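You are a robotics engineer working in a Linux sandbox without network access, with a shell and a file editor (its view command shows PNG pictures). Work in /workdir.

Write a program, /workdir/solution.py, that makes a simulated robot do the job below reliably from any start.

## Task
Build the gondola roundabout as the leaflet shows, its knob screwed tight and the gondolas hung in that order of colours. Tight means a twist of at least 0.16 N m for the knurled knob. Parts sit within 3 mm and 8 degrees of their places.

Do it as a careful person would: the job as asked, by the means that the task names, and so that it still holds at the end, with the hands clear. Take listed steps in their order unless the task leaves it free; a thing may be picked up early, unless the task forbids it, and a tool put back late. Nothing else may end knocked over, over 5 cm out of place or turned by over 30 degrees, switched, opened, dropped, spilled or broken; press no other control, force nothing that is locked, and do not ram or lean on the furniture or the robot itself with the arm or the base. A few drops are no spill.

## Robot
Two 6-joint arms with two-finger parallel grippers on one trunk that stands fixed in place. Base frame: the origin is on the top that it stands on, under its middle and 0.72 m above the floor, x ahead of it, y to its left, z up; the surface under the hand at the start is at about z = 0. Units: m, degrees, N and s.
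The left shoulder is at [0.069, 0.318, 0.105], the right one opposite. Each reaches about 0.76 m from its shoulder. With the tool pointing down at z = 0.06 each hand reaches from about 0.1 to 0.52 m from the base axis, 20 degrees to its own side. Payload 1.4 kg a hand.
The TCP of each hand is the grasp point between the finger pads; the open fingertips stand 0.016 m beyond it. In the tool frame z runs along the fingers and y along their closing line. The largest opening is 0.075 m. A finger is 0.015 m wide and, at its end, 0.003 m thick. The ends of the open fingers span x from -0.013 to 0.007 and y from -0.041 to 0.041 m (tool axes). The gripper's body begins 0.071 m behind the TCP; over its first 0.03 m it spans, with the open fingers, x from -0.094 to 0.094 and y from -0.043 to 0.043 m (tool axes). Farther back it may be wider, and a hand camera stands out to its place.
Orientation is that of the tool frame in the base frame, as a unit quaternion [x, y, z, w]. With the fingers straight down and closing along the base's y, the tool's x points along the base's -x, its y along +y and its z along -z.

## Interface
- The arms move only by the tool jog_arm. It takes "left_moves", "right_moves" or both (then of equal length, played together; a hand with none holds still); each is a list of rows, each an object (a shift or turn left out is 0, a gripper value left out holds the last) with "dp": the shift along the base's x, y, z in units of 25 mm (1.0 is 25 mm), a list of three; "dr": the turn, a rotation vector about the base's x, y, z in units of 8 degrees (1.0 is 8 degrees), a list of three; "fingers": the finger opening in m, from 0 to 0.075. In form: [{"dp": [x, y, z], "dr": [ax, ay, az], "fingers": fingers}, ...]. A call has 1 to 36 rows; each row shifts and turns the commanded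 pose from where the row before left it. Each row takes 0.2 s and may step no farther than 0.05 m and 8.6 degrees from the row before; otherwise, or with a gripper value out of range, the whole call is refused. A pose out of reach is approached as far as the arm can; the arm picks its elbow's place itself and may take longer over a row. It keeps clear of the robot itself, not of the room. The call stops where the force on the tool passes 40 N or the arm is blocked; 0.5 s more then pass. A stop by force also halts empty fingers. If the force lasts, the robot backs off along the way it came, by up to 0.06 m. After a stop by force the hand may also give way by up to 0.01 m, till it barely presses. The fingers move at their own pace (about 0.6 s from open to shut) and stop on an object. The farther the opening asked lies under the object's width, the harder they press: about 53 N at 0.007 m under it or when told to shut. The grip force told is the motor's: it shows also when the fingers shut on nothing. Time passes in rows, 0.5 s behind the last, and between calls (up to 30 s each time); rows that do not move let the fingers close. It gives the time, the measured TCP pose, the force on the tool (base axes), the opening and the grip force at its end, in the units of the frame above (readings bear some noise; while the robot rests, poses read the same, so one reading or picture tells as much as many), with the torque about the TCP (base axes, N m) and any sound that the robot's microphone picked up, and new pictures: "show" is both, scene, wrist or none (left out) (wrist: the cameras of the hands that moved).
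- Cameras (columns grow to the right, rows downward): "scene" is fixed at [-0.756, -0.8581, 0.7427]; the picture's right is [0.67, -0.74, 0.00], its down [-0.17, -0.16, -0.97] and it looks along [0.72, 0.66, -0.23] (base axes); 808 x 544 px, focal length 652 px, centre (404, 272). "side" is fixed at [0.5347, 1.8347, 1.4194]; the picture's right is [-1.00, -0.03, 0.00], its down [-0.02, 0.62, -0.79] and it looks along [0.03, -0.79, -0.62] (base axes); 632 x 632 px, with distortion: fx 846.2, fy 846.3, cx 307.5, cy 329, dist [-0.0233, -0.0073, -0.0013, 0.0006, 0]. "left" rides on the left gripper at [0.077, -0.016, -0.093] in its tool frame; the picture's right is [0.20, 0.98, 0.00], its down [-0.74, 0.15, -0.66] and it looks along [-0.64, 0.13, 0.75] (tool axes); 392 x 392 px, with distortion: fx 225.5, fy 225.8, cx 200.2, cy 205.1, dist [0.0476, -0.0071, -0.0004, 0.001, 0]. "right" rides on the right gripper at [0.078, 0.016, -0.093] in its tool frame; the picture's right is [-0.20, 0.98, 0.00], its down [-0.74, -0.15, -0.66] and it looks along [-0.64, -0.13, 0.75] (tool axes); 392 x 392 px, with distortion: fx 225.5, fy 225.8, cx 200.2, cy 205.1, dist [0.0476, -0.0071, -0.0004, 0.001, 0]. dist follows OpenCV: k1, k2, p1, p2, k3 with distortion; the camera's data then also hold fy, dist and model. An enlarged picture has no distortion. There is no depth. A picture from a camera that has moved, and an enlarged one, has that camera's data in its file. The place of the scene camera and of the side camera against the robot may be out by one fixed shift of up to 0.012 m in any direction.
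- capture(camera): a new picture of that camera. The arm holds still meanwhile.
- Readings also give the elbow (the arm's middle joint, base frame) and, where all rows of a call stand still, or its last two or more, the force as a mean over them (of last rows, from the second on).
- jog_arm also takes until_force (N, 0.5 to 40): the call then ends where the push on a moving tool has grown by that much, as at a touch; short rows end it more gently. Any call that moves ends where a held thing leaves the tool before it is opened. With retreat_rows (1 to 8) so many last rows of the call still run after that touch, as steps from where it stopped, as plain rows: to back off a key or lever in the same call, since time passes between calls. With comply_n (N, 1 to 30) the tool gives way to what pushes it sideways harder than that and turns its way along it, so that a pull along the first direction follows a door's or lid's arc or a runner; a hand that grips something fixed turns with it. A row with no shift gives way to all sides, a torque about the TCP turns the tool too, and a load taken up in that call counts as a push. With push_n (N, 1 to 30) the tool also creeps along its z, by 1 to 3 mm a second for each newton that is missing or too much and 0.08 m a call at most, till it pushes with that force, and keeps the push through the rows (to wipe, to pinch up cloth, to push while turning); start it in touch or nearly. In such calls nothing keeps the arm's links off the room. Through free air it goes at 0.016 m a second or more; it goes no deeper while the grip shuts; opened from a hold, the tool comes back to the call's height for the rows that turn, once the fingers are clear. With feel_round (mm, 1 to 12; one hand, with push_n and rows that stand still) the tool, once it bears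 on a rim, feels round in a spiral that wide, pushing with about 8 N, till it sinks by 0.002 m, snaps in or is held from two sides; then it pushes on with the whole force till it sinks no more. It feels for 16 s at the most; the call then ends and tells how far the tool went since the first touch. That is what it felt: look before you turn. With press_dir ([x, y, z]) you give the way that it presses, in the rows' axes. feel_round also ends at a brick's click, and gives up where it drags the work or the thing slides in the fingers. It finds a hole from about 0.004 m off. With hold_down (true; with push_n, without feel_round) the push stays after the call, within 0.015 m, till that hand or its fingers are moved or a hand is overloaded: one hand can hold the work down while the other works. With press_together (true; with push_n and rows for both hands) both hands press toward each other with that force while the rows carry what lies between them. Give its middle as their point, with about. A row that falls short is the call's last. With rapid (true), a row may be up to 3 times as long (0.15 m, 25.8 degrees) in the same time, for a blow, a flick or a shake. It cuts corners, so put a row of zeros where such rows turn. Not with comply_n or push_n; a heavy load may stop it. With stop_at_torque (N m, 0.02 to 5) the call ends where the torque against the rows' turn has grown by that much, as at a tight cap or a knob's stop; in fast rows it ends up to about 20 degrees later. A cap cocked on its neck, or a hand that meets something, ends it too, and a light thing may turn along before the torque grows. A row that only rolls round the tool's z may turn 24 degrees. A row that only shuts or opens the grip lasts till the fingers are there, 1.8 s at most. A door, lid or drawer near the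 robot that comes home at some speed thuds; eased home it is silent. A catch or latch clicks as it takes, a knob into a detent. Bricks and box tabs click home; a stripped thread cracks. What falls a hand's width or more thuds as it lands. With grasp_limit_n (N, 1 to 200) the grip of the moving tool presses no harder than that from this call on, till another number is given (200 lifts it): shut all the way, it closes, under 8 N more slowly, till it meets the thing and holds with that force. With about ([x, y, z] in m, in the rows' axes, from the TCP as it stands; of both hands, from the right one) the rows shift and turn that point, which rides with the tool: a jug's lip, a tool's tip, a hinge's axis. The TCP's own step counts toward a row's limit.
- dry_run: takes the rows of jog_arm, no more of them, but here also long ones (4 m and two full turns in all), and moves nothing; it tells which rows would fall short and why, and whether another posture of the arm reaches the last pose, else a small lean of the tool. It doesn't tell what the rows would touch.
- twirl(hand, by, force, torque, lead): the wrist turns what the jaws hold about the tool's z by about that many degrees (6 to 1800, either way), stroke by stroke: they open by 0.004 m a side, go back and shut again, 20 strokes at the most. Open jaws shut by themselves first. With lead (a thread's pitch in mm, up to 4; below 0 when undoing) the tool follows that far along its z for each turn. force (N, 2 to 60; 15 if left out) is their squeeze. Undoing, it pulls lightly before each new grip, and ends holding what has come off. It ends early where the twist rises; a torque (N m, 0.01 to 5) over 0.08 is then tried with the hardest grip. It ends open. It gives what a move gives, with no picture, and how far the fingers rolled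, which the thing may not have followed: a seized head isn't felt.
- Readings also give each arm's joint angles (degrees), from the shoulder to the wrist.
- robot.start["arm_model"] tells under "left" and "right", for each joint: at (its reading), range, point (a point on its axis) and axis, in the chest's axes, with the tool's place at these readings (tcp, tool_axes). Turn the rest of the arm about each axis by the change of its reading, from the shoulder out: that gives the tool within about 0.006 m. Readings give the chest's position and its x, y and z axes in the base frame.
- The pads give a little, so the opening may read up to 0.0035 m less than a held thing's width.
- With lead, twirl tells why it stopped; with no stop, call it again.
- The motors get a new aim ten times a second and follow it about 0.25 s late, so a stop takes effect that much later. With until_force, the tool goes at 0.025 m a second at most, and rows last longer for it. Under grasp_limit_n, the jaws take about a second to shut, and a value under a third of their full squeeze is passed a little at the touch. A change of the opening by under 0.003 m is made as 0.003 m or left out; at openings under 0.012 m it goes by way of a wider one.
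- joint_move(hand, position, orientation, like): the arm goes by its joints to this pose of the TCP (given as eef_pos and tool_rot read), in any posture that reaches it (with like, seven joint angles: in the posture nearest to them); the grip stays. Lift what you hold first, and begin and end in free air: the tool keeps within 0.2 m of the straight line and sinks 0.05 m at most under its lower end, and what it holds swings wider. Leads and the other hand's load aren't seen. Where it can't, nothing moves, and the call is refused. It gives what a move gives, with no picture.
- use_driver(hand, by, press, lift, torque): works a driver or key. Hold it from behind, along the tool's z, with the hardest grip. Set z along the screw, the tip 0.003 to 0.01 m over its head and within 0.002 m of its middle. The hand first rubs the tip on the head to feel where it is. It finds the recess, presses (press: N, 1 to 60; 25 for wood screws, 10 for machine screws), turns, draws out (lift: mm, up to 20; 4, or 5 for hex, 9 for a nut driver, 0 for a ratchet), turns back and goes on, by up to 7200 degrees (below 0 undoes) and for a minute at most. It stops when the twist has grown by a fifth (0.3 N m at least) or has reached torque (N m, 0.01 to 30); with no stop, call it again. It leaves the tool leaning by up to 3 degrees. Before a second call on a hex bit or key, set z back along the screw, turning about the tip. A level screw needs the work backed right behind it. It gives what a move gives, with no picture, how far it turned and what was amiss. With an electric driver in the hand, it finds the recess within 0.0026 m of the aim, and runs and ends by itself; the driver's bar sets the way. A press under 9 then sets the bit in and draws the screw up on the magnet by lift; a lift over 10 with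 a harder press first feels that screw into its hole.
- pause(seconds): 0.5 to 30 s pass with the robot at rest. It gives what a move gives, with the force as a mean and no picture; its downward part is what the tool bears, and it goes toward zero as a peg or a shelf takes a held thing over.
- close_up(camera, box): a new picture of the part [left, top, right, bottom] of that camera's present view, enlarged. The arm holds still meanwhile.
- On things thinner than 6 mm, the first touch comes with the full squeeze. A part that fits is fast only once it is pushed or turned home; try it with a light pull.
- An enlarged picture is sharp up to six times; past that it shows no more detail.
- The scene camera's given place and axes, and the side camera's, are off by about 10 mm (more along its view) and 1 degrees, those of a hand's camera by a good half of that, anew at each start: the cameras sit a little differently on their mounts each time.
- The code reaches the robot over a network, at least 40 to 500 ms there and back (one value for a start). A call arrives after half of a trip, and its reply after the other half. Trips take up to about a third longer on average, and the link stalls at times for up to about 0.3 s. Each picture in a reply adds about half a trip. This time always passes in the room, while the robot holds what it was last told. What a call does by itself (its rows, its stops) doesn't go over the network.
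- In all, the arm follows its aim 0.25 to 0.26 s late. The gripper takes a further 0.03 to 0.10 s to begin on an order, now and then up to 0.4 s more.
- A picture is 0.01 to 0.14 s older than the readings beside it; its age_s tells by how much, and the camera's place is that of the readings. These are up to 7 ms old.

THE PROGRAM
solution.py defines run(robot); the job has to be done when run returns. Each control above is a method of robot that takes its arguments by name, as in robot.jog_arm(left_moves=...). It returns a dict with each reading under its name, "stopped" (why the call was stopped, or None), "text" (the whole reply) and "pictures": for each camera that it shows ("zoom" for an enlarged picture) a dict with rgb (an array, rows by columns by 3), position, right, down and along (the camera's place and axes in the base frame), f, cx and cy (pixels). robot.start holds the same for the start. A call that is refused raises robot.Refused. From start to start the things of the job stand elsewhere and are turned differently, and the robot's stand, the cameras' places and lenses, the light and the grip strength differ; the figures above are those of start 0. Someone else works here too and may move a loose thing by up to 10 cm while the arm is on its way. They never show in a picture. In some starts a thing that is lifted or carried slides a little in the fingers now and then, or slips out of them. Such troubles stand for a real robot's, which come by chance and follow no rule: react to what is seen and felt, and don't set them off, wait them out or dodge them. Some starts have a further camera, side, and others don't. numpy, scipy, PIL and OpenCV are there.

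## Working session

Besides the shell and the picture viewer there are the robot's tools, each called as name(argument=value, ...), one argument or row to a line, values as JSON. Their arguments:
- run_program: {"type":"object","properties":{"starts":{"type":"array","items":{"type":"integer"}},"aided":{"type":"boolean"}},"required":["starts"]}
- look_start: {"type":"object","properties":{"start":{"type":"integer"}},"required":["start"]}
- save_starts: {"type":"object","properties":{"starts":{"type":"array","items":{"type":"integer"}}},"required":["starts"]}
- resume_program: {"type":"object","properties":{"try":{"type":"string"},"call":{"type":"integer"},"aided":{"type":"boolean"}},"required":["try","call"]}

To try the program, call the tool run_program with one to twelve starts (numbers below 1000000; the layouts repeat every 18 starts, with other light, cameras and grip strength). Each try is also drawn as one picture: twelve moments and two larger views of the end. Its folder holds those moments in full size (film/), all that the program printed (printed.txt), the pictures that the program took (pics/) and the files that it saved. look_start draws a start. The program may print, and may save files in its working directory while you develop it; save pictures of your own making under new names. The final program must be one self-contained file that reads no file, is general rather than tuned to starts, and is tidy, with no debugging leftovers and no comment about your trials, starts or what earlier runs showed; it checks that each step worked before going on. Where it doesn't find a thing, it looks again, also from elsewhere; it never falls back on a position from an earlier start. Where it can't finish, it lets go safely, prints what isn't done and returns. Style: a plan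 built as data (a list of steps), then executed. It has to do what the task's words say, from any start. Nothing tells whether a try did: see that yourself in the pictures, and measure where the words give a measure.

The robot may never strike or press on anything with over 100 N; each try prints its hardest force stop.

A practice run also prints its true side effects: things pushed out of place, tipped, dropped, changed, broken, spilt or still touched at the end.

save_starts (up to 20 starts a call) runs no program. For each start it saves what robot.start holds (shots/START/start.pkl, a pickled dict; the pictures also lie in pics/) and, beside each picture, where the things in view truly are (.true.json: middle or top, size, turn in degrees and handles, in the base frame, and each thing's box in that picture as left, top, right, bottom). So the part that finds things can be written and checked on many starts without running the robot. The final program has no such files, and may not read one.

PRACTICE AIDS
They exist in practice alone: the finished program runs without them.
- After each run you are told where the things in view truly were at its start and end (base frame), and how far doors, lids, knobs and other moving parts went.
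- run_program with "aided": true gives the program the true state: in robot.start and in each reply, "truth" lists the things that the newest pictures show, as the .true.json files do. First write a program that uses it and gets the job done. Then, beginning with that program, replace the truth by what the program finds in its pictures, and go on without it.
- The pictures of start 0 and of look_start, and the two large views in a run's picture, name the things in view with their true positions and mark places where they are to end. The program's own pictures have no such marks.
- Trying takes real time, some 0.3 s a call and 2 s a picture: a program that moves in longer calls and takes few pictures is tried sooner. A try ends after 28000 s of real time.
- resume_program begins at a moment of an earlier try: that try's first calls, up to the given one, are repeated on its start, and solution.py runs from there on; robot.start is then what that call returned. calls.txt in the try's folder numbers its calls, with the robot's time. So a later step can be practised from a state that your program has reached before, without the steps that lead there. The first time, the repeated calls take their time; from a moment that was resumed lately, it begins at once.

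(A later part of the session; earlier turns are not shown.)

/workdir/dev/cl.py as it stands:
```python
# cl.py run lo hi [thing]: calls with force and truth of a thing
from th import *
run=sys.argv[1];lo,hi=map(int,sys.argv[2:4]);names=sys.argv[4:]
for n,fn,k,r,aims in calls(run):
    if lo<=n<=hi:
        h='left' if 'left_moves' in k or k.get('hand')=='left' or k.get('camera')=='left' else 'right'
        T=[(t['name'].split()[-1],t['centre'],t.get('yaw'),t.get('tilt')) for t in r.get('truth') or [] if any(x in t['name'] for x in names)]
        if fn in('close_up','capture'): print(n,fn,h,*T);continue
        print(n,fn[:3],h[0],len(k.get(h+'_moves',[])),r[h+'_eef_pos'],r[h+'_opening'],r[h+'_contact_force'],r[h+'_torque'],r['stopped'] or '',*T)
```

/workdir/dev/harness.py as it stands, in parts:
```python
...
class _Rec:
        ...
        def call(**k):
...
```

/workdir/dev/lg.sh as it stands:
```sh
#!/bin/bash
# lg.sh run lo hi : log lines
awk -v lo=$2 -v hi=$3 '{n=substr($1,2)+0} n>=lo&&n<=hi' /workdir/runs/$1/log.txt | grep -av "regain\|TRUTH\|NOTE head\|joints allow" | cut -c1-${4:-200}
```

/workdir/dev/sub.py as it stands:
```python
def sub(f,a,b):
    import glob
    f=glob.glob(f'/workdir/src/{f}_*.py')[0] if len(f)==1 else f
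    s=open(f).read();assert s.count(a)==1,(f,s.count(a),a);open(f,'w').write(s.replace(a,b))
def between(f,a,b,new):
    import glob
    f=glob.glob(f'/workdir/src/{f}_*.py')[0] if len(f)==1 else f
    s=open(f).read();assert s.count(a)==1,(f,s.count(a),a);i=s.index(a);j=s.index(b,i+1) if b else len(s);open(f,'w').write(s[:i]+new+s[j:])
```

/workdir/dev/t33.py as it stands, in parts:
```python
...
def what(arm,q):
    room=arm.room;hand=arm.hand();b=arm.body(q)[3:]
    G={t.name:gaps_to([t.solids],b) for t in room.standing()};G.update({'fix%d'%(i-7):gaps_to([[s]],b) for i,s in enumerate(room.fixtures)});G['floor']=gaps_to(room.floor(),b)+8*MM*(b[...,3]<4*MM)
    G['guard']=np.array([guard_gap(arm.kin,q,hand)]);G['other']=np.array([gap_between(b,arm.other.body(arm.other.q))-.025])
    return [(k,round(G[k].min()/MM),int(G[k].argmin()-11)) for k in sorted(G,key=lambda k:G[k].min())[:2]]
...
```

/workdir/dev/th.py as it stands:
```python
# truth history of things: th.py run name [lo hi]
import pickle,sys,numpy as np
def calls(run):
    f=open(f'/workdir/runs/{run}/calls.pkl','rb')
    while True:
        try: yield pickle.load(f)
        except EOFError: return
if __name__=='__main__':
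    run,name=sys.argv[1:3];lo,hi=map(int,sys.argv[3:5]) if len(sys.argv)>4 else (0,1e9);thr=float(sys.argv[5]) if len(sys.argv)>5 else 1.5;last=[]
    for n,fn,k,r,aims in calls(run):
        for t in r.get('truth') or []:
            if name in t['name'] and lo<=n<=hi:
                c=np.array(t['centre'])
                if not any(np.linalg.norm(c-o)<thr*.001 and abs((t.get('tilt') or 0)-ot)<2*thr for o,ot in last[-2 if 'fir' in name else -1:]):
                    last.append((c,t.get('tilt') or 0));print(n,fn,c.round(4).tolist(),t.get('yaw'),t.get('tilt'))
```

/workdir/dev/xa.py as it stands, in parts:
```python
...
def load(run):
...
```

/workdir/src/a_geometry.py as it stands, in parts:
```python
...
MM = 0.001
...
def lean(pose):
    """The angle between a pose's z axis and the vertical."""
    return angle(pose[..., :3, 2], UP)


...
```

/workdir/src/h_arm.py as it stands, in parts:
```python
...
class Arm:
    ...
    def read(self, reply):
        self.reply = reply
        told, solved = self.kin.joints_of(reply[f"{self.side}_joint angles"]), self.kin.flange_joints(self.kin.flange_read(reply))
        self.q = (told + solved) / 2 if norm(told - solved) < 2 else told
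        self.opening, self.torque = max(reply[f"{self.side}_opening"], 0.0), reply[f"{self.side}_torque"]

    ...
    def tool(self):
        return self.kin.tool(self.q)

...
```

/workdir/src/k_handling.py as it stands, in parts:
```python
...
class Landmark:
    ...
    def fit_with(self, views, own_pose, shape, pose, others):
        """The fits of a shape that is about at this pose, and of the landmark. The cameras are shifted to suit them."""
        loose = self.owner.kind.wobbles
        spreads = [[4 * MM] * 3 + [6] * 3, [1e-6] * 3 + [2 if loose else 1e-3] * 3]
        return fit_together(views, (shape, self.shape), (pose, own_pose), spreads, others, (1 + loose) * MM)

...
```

```bash
cd /workdir/dev && ./lg.sh 039_start43 1098 1185 175 | grep -av " measure"; python cl.py 039_start43 1120 1131 base "blue gon" wheel | cut -c1-250
```

```text
[1100 t2228 c86]   miss [ 4.87  -0.     8.198] 0.0
[1109 t2241 c86]   miss [ 4.507 -0.     7.391] 0.0
[1118 t2253 c86]   miss [ 3.972 -0.     6.256] 0.0
[1127 t2265 c87]   miss [ 1.04  -0.     1.086] 0.0
[1139 t2289 c90] inspect blue gondola 0.732 0.403 0.864 [  0.6  -1.2 -11.6]
[1139 t2289 c90]   off [ 8.006 -3.088 -1.185] [ 0.385  0.403 10.331]
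[1146 t2306 c91] inspect blue gondola 0.747 0.568 1.208 [-0.   0.5  7.3]
[1146 t2306 c91]   off [-1.886 -1.334 -0.758] [ 0.323  0.018 -7.706]
[1146 t2306 c95] carry blue gondola left grip 0 tilt 30 cost 4.467 2.265 (array([0.334, 0.075, 0.096]), array([-0.01 , -0.046,  0.999]))
[1151 t2319 c95] sight blue gondola 0.553 0.74 0.662 0.912 [-1.64, -3.06, 0.73] mm [-1.0, -0.15, -0.02] deg
[1152 t2322 c95] down [1.31, 0.34, -0.84] mm [0.06, 0.28, 0.31] deg 0.027
[1156 t2328 c95] gripped 0.014 0.016 50.2 [-0.1, 0.37, -0.58] mm [-0.18, 0.36, -0.24] deg
[1164 t2340 c97] RETRY the blue gondola and its place are not both to be seen
[1169 t2349 c98]   miss [-21.35    0.17   -6.992] 10.158
[1178 t2364 c98]   miss [-20.247   0.054  -7.316] 6.616
1120 jog l 3 [0.3352, 0.0763, 0.1912] 0.0141 [-0.9, -0.1, 0.2] [0.02, -0.05, 0.07]  ('base', [0.36, 0.145, 0.098], -90.0, 0) ('wheel', [0.361, 0.146, 0.164], -39.0, 0) ('gondola', [0.352, 0.067, 0.141], -142.0, 14)
1121 jog l 3 [0.3352, 0.0775, 0.186] 0.0141 [0.3, -0.1, 0.8] [0.0, 0.02, 0.0]  ('base', [0.36, 0.145, 0.098], -90.0, 0) ('wheel', [0.361, 0.145, 0.164], -39.0, 3) ('gondola', [0.352, 0.069, 0.135], -142.0, 13)
1122 jog l 3 [0.3356, 0.0773, 0.1863] 0.0141 [-0.5, -0.1, -1.4] [-0.04, -0.02, 0.07]  ('base', [0.36, 0.145, 0.098], -90.0, 0) ('wheel', [0.361, 0.145, 0.164], -39.0, 3) ('gondola', [0.352, 0.069, 0.136], -141.0, 13)
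1123 jog l 3 [0.3354, 0.0772, 0.1863] 0.0141 [0.1, -0.7, -0.1] [-0.03, -0.02, 0.08]  ('base', [0.36, 0.145, 0.098], -90.0, 0) ('wheel', [0.361, 0.145, 0.164], -39.0, 3) ('gondola', [0.351, 0.069, 0.136], -142.0, 13)
1124 jog l 3 [0.3353, 0.0771, 0.1864] 0.0141 [-2.1, -0.6, 0.6] [0.02, -0.04, 0.16]  ('base', [0.36, 0.145, 0.098], -90.0, 0) ('wheel', [0.361, 0.145, 0.164], -39.0, 3) ('gondola', [0.351, 0.068, 0.136], -142.0, 13)
1125 jog l 3 [0.3353, 0.0771, 0.1864] 0.0141 [-1.3, -1.8, -0.5] [-0.02, -0.01, 0.06]  ('base', [0.361, 0.145, 0.098], -90.0, 0) ('wheel', [0.361, 0.145, 0.164], -39.0, 3) ('gondola', [0.351, 0.068, 0.136], -142.0, 13)
1126 close_up right ('base', [0.361, 0.145, 0.098], -90.0, 0) ('wheel', [0.361, 0.145, 0.164], -39.0, 3) ('gondola', [0.351, 0.068, 0.136], -142.0, 13)
1127 close_up left ('base', [0.361, 0.145, 0.098], -90.0, 0) ('wheel', [0.361, 0.145, 0.164], -39.0, 3) ('gondola', [0.351, 0.068, 0.136], -142.0, 13)
1128 jog l 2 [0.3343, 0.0764, 0.1865] 0.0141 [-0.8, -0.7, -0.4] [0.05, -0.04, 0.02]  ('base', [0.361, 0.145, 0.098], -90.0, 0) ('wheel', [0.361, 0.145, 0.164], -39.0, 3) ('gondola', [0.351, 0.068, 0.136], -142.0, 13)
1129 jog l 1 [0.3283, 0.0734, 0.1859] 0.0255 [-6.1, 0.8, 0.9] [0.08, -0.13, 0.44]  ('base', [0.361, 0.145, 0.098], -90.0, 0) ('wheel', [0.361, 0.145, 0.164], -43.0, 3) ('gondola', [0.342, 0.071, 0.133], -149.0, 3)
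1130 jog l 4 [0.3351, 0.0761, 0.2092] 0.0258 [-1.2, -0.6, -0.6] [-0.06, -0.01, 0.0]  ('base', [0.361, 0.145, 0.098], -90.0, 0) ('wheel', [0.361, 0.145, 0.164], -43.0, 3) ('gondola', [0.342, 0.071, 0.133], -149.0, 3)
1131 joi r 0 [0.4074, -0.1121, 0.2281] 0.0403 [0.5, -0.6, -0.5] [0.01, 0.01, 0.01]  ('base', [0.361, 0.145, 0.098], -90.0, 0) ('wheel', [0.361, 0.145, 0.164], -43.0, 3) ('gondola', [0.342, 0.071, 0.133], -149.0, 3)
```

```bash
cd /workdir/dev && grep -a -A7 "===== Recheck(step=Plug(name='blue flag'" ../runs/039_start43/log.txt | grep -av "regain\|TRUTH" | cut -c1-150 | tail -4; ./lg.sh 039_start53 160 250 150 | grep -av " measure\|miss"; python cl.py 039_start53 171 178 "blue sl" | cut -c1-200; python cl.py 039_start53 208 214 "red sl" | cut -c1-200;  python cl.py 039_start41 203 210 "blue sl" | cut -c1-200
```

```text
[1480 t2876 c137] ===== Recheck(step=Plug(name='blue flag', socket='near right')) 0
[1489 t2895 c138] inspect blue flag 0.706 0.853 0.889 [ 0. -0. -0.]
[1489 t2895 c138]   off [ 2.074 -1.076  0.469] [1.154 4.521 1.443]
[1489 t2895 c138] ===== Recheck(step=Plug(name='red flag', socket='near left')) 0
[169 t428 c35] entered [-1.716  0.027 -0.206] [-0.69, 0.12, 8.39] [0.04, 0.09, 0.05]
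[172 t431 c35] entered [-0.257 -0.201 -7.937] [0.2, -0.03, 0.51] [-0.03, 0.04, 0.0]
[173 t434 c35] low [-0.89, -0.49, -0.13] mm [0.05, 0.19, 0.3] deg [0.24, -0.23, 1.49] [0.01, 0.06, 0.0]
[184 t454 c35] inspect blue flag 0.638 0.909 0.772 [-0.  0.  0.]
[184 t454 c35]   off [-0.92   2.041  0.512] [-3.938 -0.182 -1.449]
[184 t454 c35] ===== Plug(name='red flag', socket='near left') 0
[184 t454 c36] carry red flag left grip 0 tilt 18 cost 2.043 1.4 (array([0.227, 0.426, 0.018]), array([ 0.006, -0.   ,  1.   ]))
[189 t464 c36] sight red flag 0.739 0.739 1.0 1.125 [0.72, -2.34, -1.3] mm [-0.54, -0.7, 2.13] deg
[190 t467 c36] down [0.25, 1.69, -1.34] mm [-0.14, 0.06, 0.13] deg 0.037
[195 t474 c36] gripped 0.025 0.026 52.1 [0.39, 0.12, 0.26] mm [-0.41, -0.01, -0.02] deg
[209 t498 c37] entered [ 0.261  0.362 -5.076] [-0.01, 0.08, 0.53] [-0.01, 0.02, -0.03]
[210 t502 c37] low [-0.86, 0.56, 0.33] mm [0.0, 0.14, 0.3] deg [-0.05, 0.07, 1.67] [0.0, 0.05, 0.04]
[220 t517 c37] inspect red flag 0.71 0.941 0.596 [-0. -0. -0.]
[220 t517 c37]   off [3.081 0.924 0.373] [-2.045  6.731 -0.738]
[226 t529 c37] inspect red flag 0.691 0.846 0.932 [-0. -0. -0.]
[226 t529 c37]   off [2.497 1.526 0.356] [-2.572  6.938 -0.559]
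[226 t529 c37] carry red flag left grip 0 tilt 24 cost 1.257 0.657 (array([0.227, 0.426, 0.018]), array([ 0.006, -0.   ,  1.   ]))
[231 t538 c37] sight red flag 0.858 0.859 1.0 1.08 [2.54, 0.05, -0.46] mm [1.17, -1.92, 1.09] deg
[232 t541 c37] down [0.0, 0.48, 0.79] mm [-0.12, 0.08, 0.05] deg 0.037
[233 t542 c37] gripped 0.025 0.026 52.2 [0.3, 0.78, 0.63] mm [-0.05, 0.08, 0.01] deg
[243 t559 c38] RETRY the red flag slipped out of the left hand
[243 t559 c38] TROUBLE the red flag slipped out of the left hand
[243 t559 c38] ===== Plug(name='red flag', socket='near left') 1
171 close_up right ('flag', [0.232, 0.267, 0.055], -90.0, 0)
172 close_up left ('flag', [0.232, 0.267, 0.055], -90.0, 0)
173 jog l 4 [0.2295, 0.265, 0.0818] 0.0252 [0.7, -1.1, 1.2] [0.01, 0.06, 0.0]  ('flag', [0.231, 0.266, 0.051], -92.0, 0)
174 jog l 2 [0.2294, 0.2648, 0.0819] 0.0252 [-0.6, 0.0, 1.9] [0.04, 0.01, -0.03]  ('flag', [0.231, 0.266, 0.051], -92.0, 0)
175 jog l 1 [0.2294, 0.2649, 0.0819] 0.0372 [0.5, -0.5, 0.1] [0.03, -0.04, 0.03]  ('flag', [0.231, 0.269, 0.051], -93.0, 5)
176 jog l 5 [0.2301, 0.2658, 0.1109] 0.0372 [-1.6, -0.6, -1.2] [0.03, -0.05, 0.05]  ('flag', [0.231, 0.269, 0.051], -92.0, 5)
177 joi r 0 [0.2729, 0.1176, 0.1337] 0.0 [0.1, -0.4, -0.7] [0.0, 0.02, -0.01]  ('flag', [0.231, 0.269, 0.051], -92.0, 5)
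178 jog r 12 [0.2011, 0.1707, 0.1787] 0.0 [1.0, 1.5, 0.5] [-0.07, 0.01, 0.01]  ('flag', [0.231, 0.269, 0.051], -92.0, 5)
208 close_up right ('flag', [0.232, 0.423, 0.058], -90.0, 0)
209 close_up left ('flag', [0.232, 0.423, 0.058], -90.0, 0)
210 jog l 5 [0.233, 0.4215, 0.0832] 0.0252 [-0.5, 0.4, 2.8] [0.0, 0.05, 0.04]  ('flag', [0.232, 0.423, 0.051], -90.0, 0)
211 jog l 2 [0.233, 0.4215, 0.0833] 0.0252 [0.6, 0.5, 1.4] [0.02, -0.04, 0.0]  ('flag', [0.232, 0.423, 0.051], -90.0, 0)
212 jog l 1 [0.2331, 0.4215, 0.0836] 0.0372 [-0.2, 0.5, -0.1] [-0.02, 0.0, -0.02]  ('flag', [0.235, 0.424, 0.051], -90.0, 7)
213 jog l 5 [0.2329, 0.419, 0.1107] 0.0372 [-0.2, 0.7, -1.6] [0.01, 0.01, 0.01]  ('flag', [0.235, 0.424, 0.051], -90.0, 7)
214 joi r 0 [0.248, 0.3308, 0.1638] 0.0 [1.0, -0.1, 0.4] [-0.02, -0.05, 0.03]  ('flag', [0.235, 0.424, 0.051], -90.0, 7)
203 jog l 7 [0.1836, 0.1287, 0.0865] 0.025 [0.5, 0.0, 1.1] [0.02, 0.0, 0.0]  ('flag', [0.183, 0.117, 0.058], -90.0, 0)
204 close_up right ('flag', [0.183, 0.117, 0.058], -90.0, 0)
205 close_up left ('flag', [0.183, 0.117, 0.058], -90.0, 0)
206 jog l 5 [0.1837, 0.1286, 0.0791] 0.025 [-0.6, -1.3, 0.7] [0.04, -0.03, 0.01]  ('flag', [0.182, 0.117, 0.051], -91.0, 0)
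207 jog l 2 [0.184, 0.1287, 0.0792] 0.025 [-0.4, 1.4, -0.6] [0.01, -0.02, 0.0]  ('flag', [0.182, 0.117, 0.051], -91.0, 0)
208 jog l 1 [0.1841, 0.1288, 0.0793] 0.0371 [0.1, 0.5, -1.3] [0.0, 0.02, -0.01]  ('flag', [0.183, 0.12, 0.051], -91.0, 6)
209 jog l 5 [0.1838, 0.1295, 0.1071] 0.0371 [-0.1, 1.0, -0.1] [-0.01, -0.01, -0.06]  ('flag', [0.183, 0.12, 0.051], -90.0, 7)
210 joi r 0 [0.2866, 0.031, 0.0369] 0.0 [-0.3, 0.3, 0.3] [0.0, 0.02, 0.02]  ('flag', [0.183, 0.12, 0.051], -90.0, 7)
```

```bash
cd /workdir/dev && ./lg.sh 039_start43 1030 1100 175 | tail -28 | grep -av " measure"; python cl.py 039_start43 1062 1092 "blue gon" wheel | grep -v close_up | cut -c1-220
```

```text
[1033 t2140 c83]   miss [-0.63   2.267  0.525] 4.984
[1037 t2144 c84]   miss [ 0.016 -0.837 -0.346] 5.882
[1041 t2149 c84]   miss [ 0.142 -0.089 -0.536] 2.587
[1044 t2153 c84] entered [11.794 -0.759 -2.496] [0.76, -0.68, -0.24] [-0.02, -0.03, 0.01]
[1047 t2156 c84]   miss [ 2.387 -0.    -2.077] 0.0
[1052 t2163 c84]   miss [ 0.293  0.    -0.396] 0.0
[1055 t2166 c85]   miss [2.083 0.    7.22 ] 0.0
[1064 t2179 c85]   miss [3.304 0.    7.201] 0.0
[1073 t2191 c85]   miss [4.816 0.    7.806] 0.0
[1082 t2203 c85]   miss [ 5.495 -0.     8.578] 0.0
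[1091 t2216 c86]   miss [ 5.936 -0.     9.014] 0.0
[1100 t2228 c86]   miss [ 4.87  -0.     8.198] 0.0
1062 jog l 3 [0.3502, 0.0707, 0.1967] 0.0141 [-0.9, -0.3, 1.6] [0.22, 0.0, 0.08]  ('wheel', [0.36, 0.145, 0.164], -32.0, 0) ('gondola', [0.36, 0.066, 0.144], -134.0, 3)
1065 jog l 5 [0.3495, 0.0696, 0.1973] 0.0141 [-0.8, -0.8, 1.7] [0.09, 0.03, 0.11]  ('wheel', [0.36, 0.145, 0.164], -31.0, 0) ('gondola', [0.361, 0.064, 0.145], -135.0, 4)
1066 jog l 3 [0.3497, 0.0698, 0.1971] 0.0141 [0.0, -2.2, 1.5] [0.13, 0.04, 0.04]  ('wheel', [0.36, 0.145, 0.164], -31.0, 0) ('gondola', [0.361, 0.065, 0.145], -135.0, 4)
1067 jog l 3 [0.3498, 0.0701, 0.1973] 0.0141 [0.3, -2.4, 1.0] [0.12, 0.01, 0.04]  ('wheel', [0.36, 0.145, 0.164], -31.0, 0) ('gondola', [0.36, 0.065, 0.145], -135.0, 4)
1068 jog l 3 [0.3499, 0.07, 0.197] 0.0141 [-0.9, -1.5, 0.8] [0.12, -0.02, 0.09]  ('wheel', [0.36, 0.145, 0.164], -31.0, 0) ('gondola', [0.36, 0.065, 0.145], -135.0, 4)
1069 jog l 3 [0.3497, 0.07, 0.1971] 0.0141 [0.4, -1.3, 1.7] [0.14, -0.01, 0.02]  ('wheel', [0.36, 0.145, 0.164], -31.0, 0) ('gondola', [0.36, 0.065, 0.145], -135.0, 4)
1070 jog l 3 [0.3497, 0.07, 0.1971] 0.0141 [-1.2, -1.7, 1.5] [0.2, 0.02, 0.09]  ('wheel', [0.36, 0.145, 0.164], -31.0, 0) ('gondola', [0.361, 0.065, 0.145], -135.0, 4)
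1071 jog l 3 [0.3497, 0.0698, 0.1971] 0.0141 [0.0, -1.0, 2.0] [0.24, 0.02, 0.02]  ('wheel', [0.36, 0.145, 0.164], -31.0, 0) ('gondola', [0.361, 0.065, 0.145], -135.0, 4)
1074 jog l 5 [0.3482, 0.0699, 0.1983] 0.0141 [-1.6, -0.2, 2.9] [0.19, -0.01, 0.15]  ('wheel', [0.361, 0.145, 0.164], -32.0, 0) ('gondola', [0.36, 0.063, 0.146], -136.0, 5)
1075 jog l 3 [0.3485, 0.0701, 0.1979] 0.0141 [-1.4, -1.8, 1.3] [0.11, -0.03, 0.1]  ('wheel', [0.361, 0.145, 0.164], -32.0, 0) ('gondola', [0.36, 0.064, 0.146], -137.0, 6)
1076 jog l 3 [0.3486, 0.0701, 0.1979] 0.0141 [-1.6, -1.2, 1.4] [0.16, 0.05, 0.07]  ('wheel', [0.361, 0.145, 0.164], -32.0, 0) ('gondola', [0.36, 0.064, 0.146], -137.0, 6)
1077 jog l 3 [0.3484, 0.0698, 0.1978] 0.0141 [-1.8, -1.6, 1.4] [0.08, 0.0, 0.08]  ('wheel', [0.361, 0.145, 0.164], -32.0, 0) ('gondola', [0.36, 0.064, 0.146], -137.0, 6)
1078 jog l 3 [0.3485, 0.0697, 0.1976] 0.0141 [-2.5, -0.3, 1.7] [0.22, 0.05, 0.1]  ('wheel', [0.361, 0.145, 0.164], -32.0, 0) ('gondola', [0.36, 0.064, 0.146], -137.0, 6)
1079 jog l 3 [0.3487, 0.0697, 0.1976] 0.0141 [-1.2, -2.3, 1.6] [0.13, 0.0, 0.07]  ('wheel', [0.361, 0.145, 0.164], -32.0, 0) ('gondola', [0.36, 0.064, 0.146], -136.0, 6)
1080 jog l 3 [0.3487, 0.0698, 0.1973] 0.0141 [-2.1, -1.7, 1.9] [0.2, 0.0, 0.14]  ('wheel', [0.361, 0.145, 0.164], -32.0, 0) ('gondola', [0.36, 0.064, 0.146], -136.0, 6)
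1083 jog l 6 [0.3462, 0.0691, 0.1987] 0.0141 [-1.7, -0.5, 3.5] [0.22, 0.08, 0.19]  ('wheel', [0.361, 0.145, 0.164], -33.0, 2) ('gondola', [0.359, 0.061, 0.147], -138.0, 8)
1084 jog l 3 [0.3452, 0.0707, 0.1974] 0.0141 [-0.3, -1.2, 1.2] [0.21, 0.03, 0.05]  ('wheel', [0.361, 0.145, 0.164], -33.0, 0) ('gondola', [0.358, 0.063, 0.146], -138.0, 8)
1085 jog l 3 [0.3453, 0.0708, 0.1976] 0.0141 [-1.5, -3.0, 2.0] [0.21, 0.03, 0.04]  ('wheel', [0.361, 0.145, 0.164], -33.0, 0) ('gondola', [0.358, 0.063, 0.146], -138.0, 8)
1086 jog l 3 [0.3452, 0.0709, 0.1976] 0.0141 [0.0, -1.2, 2.6] [0.16, 0.03, 0.09]  ('wheel', [0.361, 0.145, 0.164], -33.0, 0) ('gondola', [0.358, 0.063, 0.146], -138.0, 8)
1087 jog l 3 [0.3453, 0.0709, 0.1975] 0.0141 [-1.6, -2.8, 2.6] [0.21, -0.02, 0.09]  ('wheel', [0.361, 0.145, 0.164], -33.0, 0) ('gondola', [0.358, 0.063, 0.146], -138.0, 8)
1088 jog l 3 [0.3453, 0.0708, 0.1977] 0.0141 [-1.1, -2.8, 1.1] [0.15, -0.07, 0.06]  ('wheel', [0.361, 0.145, 0.164], -33.0, 0) ('gondola', [0.359, 0.063, 0.146], -138.0, 8)
1089 jog l 3 [0.3455, 0.0707, 0.1975] 0.0141 [-0.4, -2.5, 3.1] [0.28, 0.04, 0.1]  ('wheel', [0.361, 0.145, 0.164], -33.0, 0) ('gondola', [0.359, 0.063, 0.146], -138.0, 8)
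1092 jog l 6 [0.3423, 0.07, 0.1981] 0.0141 [-1.4, -1.3, 3.3] [0.15, 0.05, 0.14]  ('wheel', [0.361, 0.145, 0.164], -34.0, 2) ('gondola', [0.357, 0.061, 0.147], -140.0, 10)
```

```bash
cd /workdir/dev && ./lg.sh 039_start43 975 1033 195 | grep -a -A40 "===== Hang"; cat > t47.py <<'E'
# t47.py run step_k call... : clearance of the holding arm at these calls, using the step's state
from t33 import *
from th import calls
run,k=sys.argv[1:3];B=load(f'../runs/{run}/k{int(k):04d}_step.pkl');want=list(map(int,sys.argv[4:]));B.room.things[sys.argv[3]].pose=None
for n,fn,kw,r,aims in calls(run):
    if n in want:
        for a in B.arms: a.read(r)
        print(n,[(a.side,a.q.round(),'tilt %.0f'%(180-lean(a.tool)),a.tool[:3,2].round(2),a.tool[:3,0].round(2),what(a,a.q)) for a in B.arms])
E
python t47.py 039_start43 $(grep -a "===== Hang(name='blue" ../runs/039_start43/log.txt | head -1 | cut -d' ' -f1 | tr -d '[') "blue gondola" 1050 1053 1062 1083 1121
```

```text
1050 [('left', array([-26., -24., 136.,  -3., -29.,   7.]), 'tilt 71', array([ 0.5 , -0.8 , -0.33]), array([-0.17,  0.28, -0.94]), [('wheel', -7, 5), ('knob', -1, 70)]), ('right', array([ 11., -12., 119.,  12.,  56., -54.]), 'tilt 74', array([ 0.3 ,  0.91, -0.28]), array([ 0.38, -0.39, -0.84]), [('tray', 40, -11), ('leaflet', 40, -11)])]
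1053 [('left', array([-26., -24., 137.,  -5., -29.,   7.]), 'tilt 72', array([ 0.5 , -0.81, -0.31]), array([-0.15,  0.27, -0.95]), [('wheel', -7, 5), ('knob', -2, 70)]), ('right', array([ 11., -12., 119.,  12.,  56., -54.]), 'tilt 74', array([ 0.3 ,  0.91, -0.28]), array([ 0.38, -0.39, -0.84]), [('tray', 40, -11), ('leaflet', 40, -11)])]
1062 [('left', array([-26., -24., 138.,  -7., -30.,   8.]), 'tilt 73', array([ 0.5 , -0.82, -0.29]), array([-0.12,  0.27, -0.96]), [('wheel', -8, 5), ('knob', -2, 70)]), ('right', array([ 11., -12., 119.,  12.,  56., -54.]), 'tilt 74', array([ 0.3 ,  0.91, -0.28]), array([ 0.38, -0.39, -0.84]), [('tray', 40, -11), ('leaflet', 40, -11)])]
1083 [('left', array([-25., -24., 142., -15., -35.,   9.]), 'tilt 78', array([ 0.46, -0.86, -0.21]), array([-0.02,  0.23, -0.97]), [('wheel', -13, 4), ('knob', -4, 22)]), ('right', array([ 11., -12., 119.,  12.,  56., -54.]), 'tilt 74', array([ 0.3 ,  0.91, -0.28]), array([ 0.38, -0.39, -0.84]), [('tray', 40, -11), ('leaflet', 40, -11)])]
1121 [('left', array([-23., -27., 149., -22., -39.,  14.]), 'tilt 80', array([ 0.43, -0.89, -0.17]), array([ 0.09,  0.23, -0.97]), [('wheel', -7, 3), ('knob', -5, 22)]), ('right', array([ 11., -12., 119.,  12.,  56., -54.]), 'tilt 74', array([ 0.3 ,  0.91, -0.28]), array([ 0.38, -0.38, -0.84]), [('tray', 40, -11), ('leaflet', 40, -11)])]
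```

```bash
cd /workdir/dev && ./lg.sh 039_start43 930 1041 185 | grep -a -A60 "===== Hang"
```

```text
[961 t1996 c75] ===== Hang(name='blue gondola', fork=0) 0
[961 t1996 c78] carry blue gondola left grip 1 tilt 120 cost 13.202 1.893 (array([ 0.243, -0.05 ,  0.026]), array([1., 0., 0.]))
[966 t2013 c78] sight blue gondola 0.743 0.828 0.864 1.15 [0.44, -0.02, 0.06] mm [0.2, 0.02, 0.25] deg
[967 t2016 c78] down [1.76, -0.82, 2.89] mm [0.37, -0.35, -0.47] deg 0.047
[969 t2019 c78] gripped 0.033 0.036 50.2 [-0.63, -0.05, -0.12] mm [0.65, 0.52, -0.12] deg
[976 t2045 c79] set down [-0.33, 0.86, 1.91] mm [-0.15, 0.19, 0.35] deg [-0.4, 1.3, 3.4]
[979 t2049 c80] carry blue gondola left grip 0 tilt 72 cost 5.263 2.495 (array([0.35 , 0.07 , 0.099]), array([ 0.007, -0.005,  1.   ]))
[984 t2059 c80] sight blue gondola 0.736 0.755 0.965 1.345 [3.18, 0.45, 0.12] mm [-0.0, 0.7, 0.8] deg
[985 t2062 c80] down [-1.18, -0.3, 1.25] mm [0.03, -0.32, -0.04] deg 0.027
[990 t2070 c80] gripped 0.014 0.016 49.7 [0.22, -0.26, -0.81] mm [0.28, -0.64, -0.16] deg
[998 t2091 c82] measure [(0.75, 0.81, 0.66), (0.75, 0.8, 0.65)] [0.76, -1.38, -0.43] mm [-0.05, -0.21, 4.06] deg [[1.1, 0.2, -0.8], [0.2, -1.1, -1.4]] [-0.2 -0.3  0.4]
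[998 t2091 c82]   miss [14.898  0.569 -3.243] 3.988
[1006 t2103 c83] measure [(0.75, 0.78, 0.64)] [-1.48, -1.14, 0.01] mm [0.27, -0.14, 4.62] deg [[0.2, 0.0, -0.1], [-1.1, -1.6, 0.7]] [0.1 0.  0.2]
[1006 t2103 c83]   miss [ 1.675 -1.976 -0.329] 4.682
[1015 t2116 c83] measure [(0.75, 0.77, 0.66)] [0.56, 0.59, 0.07] mm [0.12, -0.09, 3.05] deg [[-0.1, -0.0, 0.0], [0.2, 0.2, -0.2]] [-0.1 -0.  -0.1]
[1015 t2116 c83]   miss [-0.194 -0.157 -0.898] 3.202
[1021 t2124 c83] measure [(0.76, 0.78, 0.63)] [-0.08, 0.12, -0.33] mm [0.18, -0.1, 3.68] deg [[0.0, -0.0, 0.0], [0.0, 0.1, 0.0]] [-0. -0. -0.]
[1021 t2124 c83]   miss [-0.715  0.204 -0.242] 4.193
[1026 t2130 c83] measure [(0.72, 0.72, 0.6)] [-0.25, -0.62, 0.07] mm [-0.3, -0.01, 3.46] deg [[0.1, 0.0, -0.0], [-0.2, -0.2, 0.1]] [ 0. -0. -0.]
[1026 t2130 c83]   miss [ 0.112  0.059 -0.415] 3.871
[1033 t2140 c83] measure [(0.77, 0.81, 0.63)] [1.44, 1.03, 0.01] mm [0.12, 0.03, 4.41] deg [[0.0, -0.0, 0.1], [1.0, 1.3, 0.0]] [ 0.  -0.  -0.3]
[1033 t2140 c83]   miss [-0.63   2.267  0.525] 4.984
[1037 t2144 c84] measure [(0.75, 0.79, 0.63)] [-1.2, -0.42, 0.1] mm [-0.55, 0.34, 5.57] deg [[-0.0, -0.0, 0.0], [-0.9, -0.8, 0.1]] [-0.   0.   0.2]
[1037 t2144 c84]   miss [ 0.016 -0.837 -0.346] 5.882
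[1041 t2149 c84] measure [(0.77, 0.82, 0.67)] [0.38, 0.07, -0.12] mm [0.54, -0.36, 2.08] deg [[-0.2, 0.0, -0.0], [0.1, -0.1, -0.3]] [0.  0.  0.1]
[1041 t2149 c84]   miss [ 0.142 -0.089 -0.536] 2.587
```

```bash
cd /workdir/dev && python - <<'E'
from sub import *
sub('k','spreads = [[4 * MM] * 3 + [6] * 3, ','spreads = [[4 * MM] * 3 + [6, 6, 6 if shape.period else 1e-3], ')
E
./lg.sh 039_start38 470 489 165; echo; ./lg.sh 039_start38 606 623 165; echo; ./lg.sh 039_start41 664 676 165; echo; ./lg.sh 039_start43 560 573 165; echo; ./lg.sh 039_start42 196 209 165
```

```text
[473 t908 c48] measure [(0.77, 0.78, 0.41), (0.75, 0.78, 0.57)] [-0.79, -1.0, 0.81] mm [0.34, 0.01, -1.52] deg [[0.6, -0.6, 1.1], [-0.7, -1.6, 0.3]] [-0.  0.  0.]
[473 t908 c48]   miss [ 0.136 -2.77  14.178] 1.894
[482 t918 c48] measure [(0.79, 0.8, 0.41)] [0.18, 0.07, 0.02] mm [0.11, -0.16, 0.68] deg [[-0.0, 0.0, -0.0], [-0.3, 0.3, 0.4]] [0. 0. 0.]
[482 t918 c48]   miss [0.389 0.482 0.598] 0.951
[485 t921 c49] measure [(0.78, 0.77, 0.64)] [-0.09, 0.63, -0.21] mm [-0.19, 0.24, 1.65] deg [[0.0, -0.0, -0.0], [0.3, 0.4, -0.2]] [-0.  0.  0.]
[485 t921 c49] entered [ 1.598  1.378 -1.47 ] [-0.37, -0.65, 1.33] [0.03, 0.05, 0.01]
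[488 t923 c49] measure [(0.77, 0.73, 0.63)] [0.07, -0.07, 0.81] mm [-0.18, 0.0, 1.67] deg [[-0.0, 0.0, 0.0], [-0.3, 0.1, 0.3]] [-0.  0.  0.]
[488 t923 c49] entered [ 2.426  0.16  -1.025] [-1.55, 0.13, 1.7] [0.02, 0.05, 0.04]
[488 t923 c49] RETRY the short sleeve does not go in

[612 t1134 c55] measure [(0.6, 0.53, 0.51)] [1.63, 0.01, 0.36] mm [-0.05, -0.44, -0.87] deg [[0.0, 0.0, 0.0], [0.1, -0.2, 0.6]] [-0. -0. -0.]
[612 t1134 c55]   miss [ 1.243  0.25  -0.372] 1.012
[616 t1137 c55] measure [(0.56, 0.54, 0.5)] [0.21, -0.21, -0.27] mm [-0.01, 0.07, -0.18] deg [[0.0, 0.0, 0.0], [0.0, -0.2, -0.3]] [ 0. -0. -0.]
[616 t1137 c55]   miss [ 0.285  0.208 -0.457] 0.844
[619 t1140 c56] measure [(0.6, 0.53, 0.55)] [-0.15, 0.32, 0.5] mm [-0.05, -0.11, 0.06] deg [[-0.0, -0.0, -0.0], [0.0, 0.0, 0.5]] [-0. -0. -0.]
[619 t1140 c56] entered [ 0.765 -0.186 -1.646] [0.12, -0.65, 1.95] [0.02, 0.0, 0.0]
[622 t1142 c56] measure [(0.54, 0.56, 0.59)] [-0.33, 1.51, 0.34] mm [0.04, -0.02, -0.09] deg [[-0.0, -0.0, 0.0], [-0.3, 1.7, 0.1]] [-0. -0. -0.]
[622 t1142 c56] entered [ 0.94   0.803 -2.113] [-1.8, -0.8, 3.58] [0.01, 0.06, 0.03]
[622 t1142 c56] RETRY the wheel does not go in

[669 t1434 c109] measure [(0.6, 0.59, 0.67)] [-0.04, -0.09, 0.08] mm [0.08, 0.02, -0.53] deg [[-0.0, -0.0, 0.0], [-0.0, 0.2, -0.1]] [-0.  0. -0.]
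[669 t1434 c109]   miss [ 0.166 -0.144 -0.546] 0.53
[672 t1437 c109] measure [(0.59, 0.58, 0.67)] [-0.1, 0.68, -0.23] mm [0.08, 0.1, 0.05] deg [[0.0, 0.0, -0.1], [-0.2, 0.8, -0.1]] [-0.  0. -0.]
[672 t1437 c109] entered [-0.676  0.467 -2.076] [-2.2, -0.79, 3.27] [0.01, 0.09, 0.0]
[675 t1440 c109] measure [(0.59, 0.6, 0.67)] [0.18, -0.08, 0.01] mm [0.04, -0.06, -0.26] deg [[-0.0, -0.0, -0.0], [-0.0, 0.0, 0.0]] [-0.  0. -0.]
[675 t1440 c109] entered [-0.663  0.11  -2.158] [-2.26, -0.53, 4.14] [0.04, 0.04, 0.01]
[675 t1440 c109] RETRY the wheel does not go in

[562 t1194 c55] measure [(0.41, 0.39, 0.62), (0.3, 0.37, 0.67)] [0.07, 1.36, 0.53] mm [-0.18, -0.25, -0.53] deg [[-0.0, -0.0, 0.1], [-0.1, 0.8, 0.5]] [-0. -0. -0.]
[562 t1194 c55]   miss [-0.114  1.079 -0.167] 0.559
[566 t1199 c55] measure [(0.39, 0.4, 0.56)] [-0.13, -0.53, 0.08] mm [0.01, -0.09, 0.04] deg [[-0.0, -0.0, -0.0], [0.1, -0.5, 0.1]] [-0. -0. -0.]
[566 t1199 c55]   miss [-0.592 -0.42  -0.33 ] 0.732
[569 t1203 c55] measure [(0.46, 0.48, 0.64)] [-1.85, -1.01, 0.83] mm [0.25, 0.0, -0.05] deg [[-0.0, -0.0, 0.1], [-0.0, 0.4, 0.7]] [-0. -0. -0.]
[569 t1203 c55] entered [-1.3   -2.286 -0.661] [-0.11, -0.71, 2.45] [0.06, 0.02, 0.01]
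[572 t1206 c55] measure [(0.5, 0.52, 0.64)] [-0.66, -0.29, 0.11] mm [-0.03, -0.04, 0.05] deg [[-0.0, -0.0, 0.0], [0.0, -0.3, 0.1]] [ 0. -0. -0.]
[572 t1206 c55] entered [-0.479 -3.097 -0.655] [-1.16, -0.29, 3.12] [0.02, 0.02, -0.01]
[572 t1206 c55] RETRY the wheel does not go in

[197 t466 c36] measure [(0.87, 0.85, 0.63)] [0.02, -0.88, -0.09] mm [-0.02, 0.13, 0.71] deg [[0.0, -0.0, 0.1], [0.2, -1.0, 0.1]] [ 0. -0. -0.]
[197 t466 c36]   miss [ 0.181 -0.936 -0.055] 0.803
[202 t472 c37] measure [(0.84, 0.81, 0.63)] [0.12, 0.19, 0.03] mm [-0.05, -0.08, -0.03] deg [[0.0, -0.0, -0.0], [0.0, 0.6, 0.2]] [ 0.  0. -0.]
[202 t472 c37]   miss [-0.038  0.66  -0.057] 0.366
[205 t475 c37] measure [(0.84, 0.84, 0.74)] [-0.38, 0.38, 0.13] mm [0.0, -0.0, 0.0] deg [[-0.0, -0.0, 0.0], [-0.1, 0.4, -0.1]] [ 0.  0. -0.]
[205 t475 c37] entered [ 0.791  0.902 -0.589] [-0.75, -0.37, 5.23] [-0.03, 0.03, -0.03]
[208 t479 c37] measure [(0.85, 0.84, 0.75)] [-0.18, 0.05, -0.06] mm [-0.03, -0.04, -0.09] deg [[-0.0, 0.0, 0.0], [-0.1, 0.0, -0.1]] [ 0.  0. -0.]
[208 t479 c37] entered [ 0.666  0.722 -0.809] [-1.62, -0.39, 9.26] [-0.05, 0.13, -0.01]
[208 t479 c37] RETRY the red flag does not go in
```

```bash
cd /workdir/dev && f(){ python cl.py "$@" | grep -v "close_up right" | sed 's/\[[-0-9., ]*\] \[[-0-9., ]*\]  (/ (/' | cut -c1-150; echo; }; f 039_start38 482 488 short base; f 039_start38 616 622 wheel base; f 039_start41 669 675 wheel base; f 039_start43 566 572 wheel base; f 039_start42 202 208 "red sl" base
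```

```text
482 close_up left ('base', [0.36, 0.145, 0.098], -90.0, 0) ('sleeve', [0.361, 0.147, 0.205], 67.0, 180)
483 jog l 7 [0.349, 0.1494, 0.2112] 0.0188  ('base', [0.36, 0.145, 0.098], -90.0, 0) ('sleeve', [0.361, 0.146, 0.198], 67.0, 179)
485 close_up left ('base', [0.36, 0.145, 0.098], -90.0, 0) ('sleeve', [0.361, 0.146, 0.198], 67.0, 179)
486 jog l 6 [0.3494, 0.1485, 0.2112] 0.0188  ('base', [0.36, 0.145, 0.098], -90.0, 0) ('sleeve', [0.362, 0.145, 0.199], 67.0, 178)
488 close_up left ('base', [0.36, 0.145, 0.098], -90.0, 0) ('sleeve', [0.362, 0.145, 0.199], 67.0, 178)

616 close_up left ('base', [0.36, 0.145, 0.098], -90.0, 0) ('wheel', [0.36, 0.147, 0.204], 149.0, 1)
617 jog l 7 [0.3454, 0.1424, 0.211] 0.0277  ('base', [0.36, 0.145, 0.098], -90.0, 0) ('wheel', [0.361, 0.147, 0.198], 149.0, 1)
619 close_up left ('base', [0.36, 0.145, 0.098], -90.0, 0) ('wheel', [0.361, 0.147, 0.198], 149.0, 1)
620 jog l 6 [0.3457, 0.1424, 0.2103] 0.0277  ('base', [0.36, 0.145, 0.098], -90.0, 0) ('wheel', [0.361, 0.146, 0.198], 149.0, 2)
622 close_up left ('base', [0.36, 0.145, 0.098], -90.0, 0) ('wheel', [0.361, 0.146, 0.198], 149.0, 2)

669 close_up left ('base', [0.26, 0.195, 0.098], -90.0, 0) ('wheel', [0.262, 0.195, 0.203], -31.0, 0)
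670 jog l 7 [0.2591, 0.2026, 0.2001] 0.0279  ('base', [0.26, 0.195, 0.098], -90.0, 0) ('wheel', [0.261, 0.196, 0.197], -31.0, 1)
672 close_up left ('base', [0.26, 0.195, 0.098], -90.0, 0) ('wheel', [0.261, 0.196, 0.197], -31.0, 1)
673 jog l 6 [0.2588, 0.2025, 0.1998] 0.0279  ('base', [0.26, 0.195, 0.098], -90.0, 0) ('wheel', [0.261, 0.196, 0.197], -31.0, 2)
675 close_up left ('base', [0.26, 0.195, 0.098], -90.0, 0) ('wheel', [0.261, 0.196, 0.197], -31.0, 2)

566 close_up left ('base', [0.36, 0.145, 0.098], -90.0, 0) ('wheel', [0.353, 0.143, 0.204], -31.0, 1)
567 jog l 7 [0.3509, 0.1387, 0.2237] 0.0281  ('base', [0.36, 0.145, 0.098], -90.0, 0) ('wheel', [0.355, 0.143, 0.199], -31.0, 1)
569 close_up left ('base', [0.36, 0.145, 0.098], -90.0, 0) ('wheel', [0.355, 0.143, 0.199], -31.0, 1)
570 jog l 6 [0.3517, 0.1384, 0.2237] 0.0281  ('base', [0.36, 0.145, 0.098], -90.0, 0) ('wheel', [0.356, 0.142, 0.199], -31.0, 2)
572 close_up left ('base', [0.36, 0.145, 0.098], -90.0, 0) ('wheel', [0.356, 0.142, 0.199], -31.0, 2)

202 close_up left ('base', [0.36, 0.295, 0.098], -90.0, 0) ('flag', [0.282, 0.374, 0.067], -90.0, 0)
203 jog l 7 [0.2795, 0.3709, 0.0869] 0.025  ('base', [0.36, 0.295, 0.098], -90.0, 0) ('flag', [0.283, 0.374, 0.062], -90.0, 0)
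205 close_up left ('base', [0.36, 0.295, 0.098], -90.0, 0) ('flag', [0.283, 0.374, 0.062], -90.0, 0)
206 jog l 6 [0.2794, 0.3708, 0.0866] 0.025  ('base', [0.36, 0.295, 0.098], -90.0, 0) ('flag', [0.283, 0.374, 0.062], -90.0, 0)
208 close_up left ('base', [0.36, 0.295, 0.098], -90.0, 0) ('flag', [0.283, 0.374, 0.062], -90.0, 0)
```

```bash
cd /workdir/dev && ./lg.sh 039_start41 1030 1100 170 | grep -a -A22 "===== Rech"; echo; ./lg.sh 039_start41 1470 1515 170 | grep -a -A12 "===== Rech"; echo;  ./lg.sh 039_start36 880 899 150 | tail -6; echo; ./lg.sh 039_start43 1489 1511 150 | tail -8
```

```text
[1480 t2944 c195] ===== Recheck(step=Plug(name='blue flag', socket='near right')) 0
[1486 t2954 c195] inspect blue flag 0.559 0.74 0.94 [0. 0. 0.]
[1486 t2954 c195]   off [ 0.347  0.742 -3.766] [-0.822 -0.275  0.058]
[1492 t2964 c196] inspect blue flag 0.475 0.615 0.89 [0. 0. 0.]
[1492 t2964 c196]   off [ 1.812 -2.082  0.663] [-0.811 -0.558  1.546]
[1492 t2964 c196] carry blue flag left grip 0 tilt -6 cost 3.326 1.563 (array([0.197, 0.118, 0.018]), array([0.003, 0.001, 1.   ]))
[1500 t2985 c196] sight blue flag 0.495 0.538 0.894 0.965 [-0.53, 2.24, -0.23] mm [-0.12, 0.29, 1.51] deg
[1501 t2988 c196] down [0.91, -1.51, 1.2] mm [-0.38, -0.13, -0.19] deg 0.02
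[1504 t2992 c197] gripped 0.008 0.009 58.9 [-0.4, 0.24, -0.59] mm [0.5, 0.3, -0.14] deg
[1513 t3011 c199] measure [(0.14, 0.11, 0.17), (0.18, 0.2, 0.19)] [-0.14, 1.21, 3.65] mm [-0.22, 0.72, 1.05] deg [[2.7, -6.9, 4.2], [0.7, -0.5, 0.4]] [-0. -0.  0.]
[1513 t3011 c199] RETRY the blue flag and its place are not both to be seen

[892 t1653 c64] inspect knob 0.608 0.798 0.756 [ 0.  0. -0.]
[892 t1653 c64]   off [ 1.195  2.012 -2.079] [-2.914 -0.152 -1.634]
[898 t1660 c64] inspect knob 0.625 0.621 0.905 [ 0.  0. -0.]
[898 t1660 c64]   off [ 1.077  1.708 -2.096] [ 1.139 -0.735 -1.585]
[898 t1660 c64] TROUBLE the knob is not down on the wheel
[898 t1660 c64] ===== Tighten(name='knob', height=167.5, twist=0.16) 1

[1497 t2914 c140] inspect red flag 0.733 0.813 0.58 [ 0. -0. -0.]
[1497 t2914 c140]   off [ 2.659  0.512 -0.376] [-1.246  6.567 -0.604]
[1505 t2937 c142] inspect red flag 0.683 0.934 0.911 [-0. -0. -0.]
[1505 t2937 c142]   off [3.005 0.476 0.291] [-2.161  6.682 -0.662]
[1505 t2937 c142] carry red flag left grip 0 tilt -12 cost 9.078 4.992 (array([0.272, 0.225, 0.018]), array([ 0.005, -0.001,  1.   ]))
[1510 t2950 c142] sight red flag 0.0 0.0 0.0 0.0 [0.0, 0.0, 0.0] mm [0.0, 0.0, 0.0] deg
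[1510 t2950 c142] TROUBLE the red flag is not where it should be
[1510 t2950 c142] ===== Recheck(step=Plug(name='red flag', socket='near left')) 1
```

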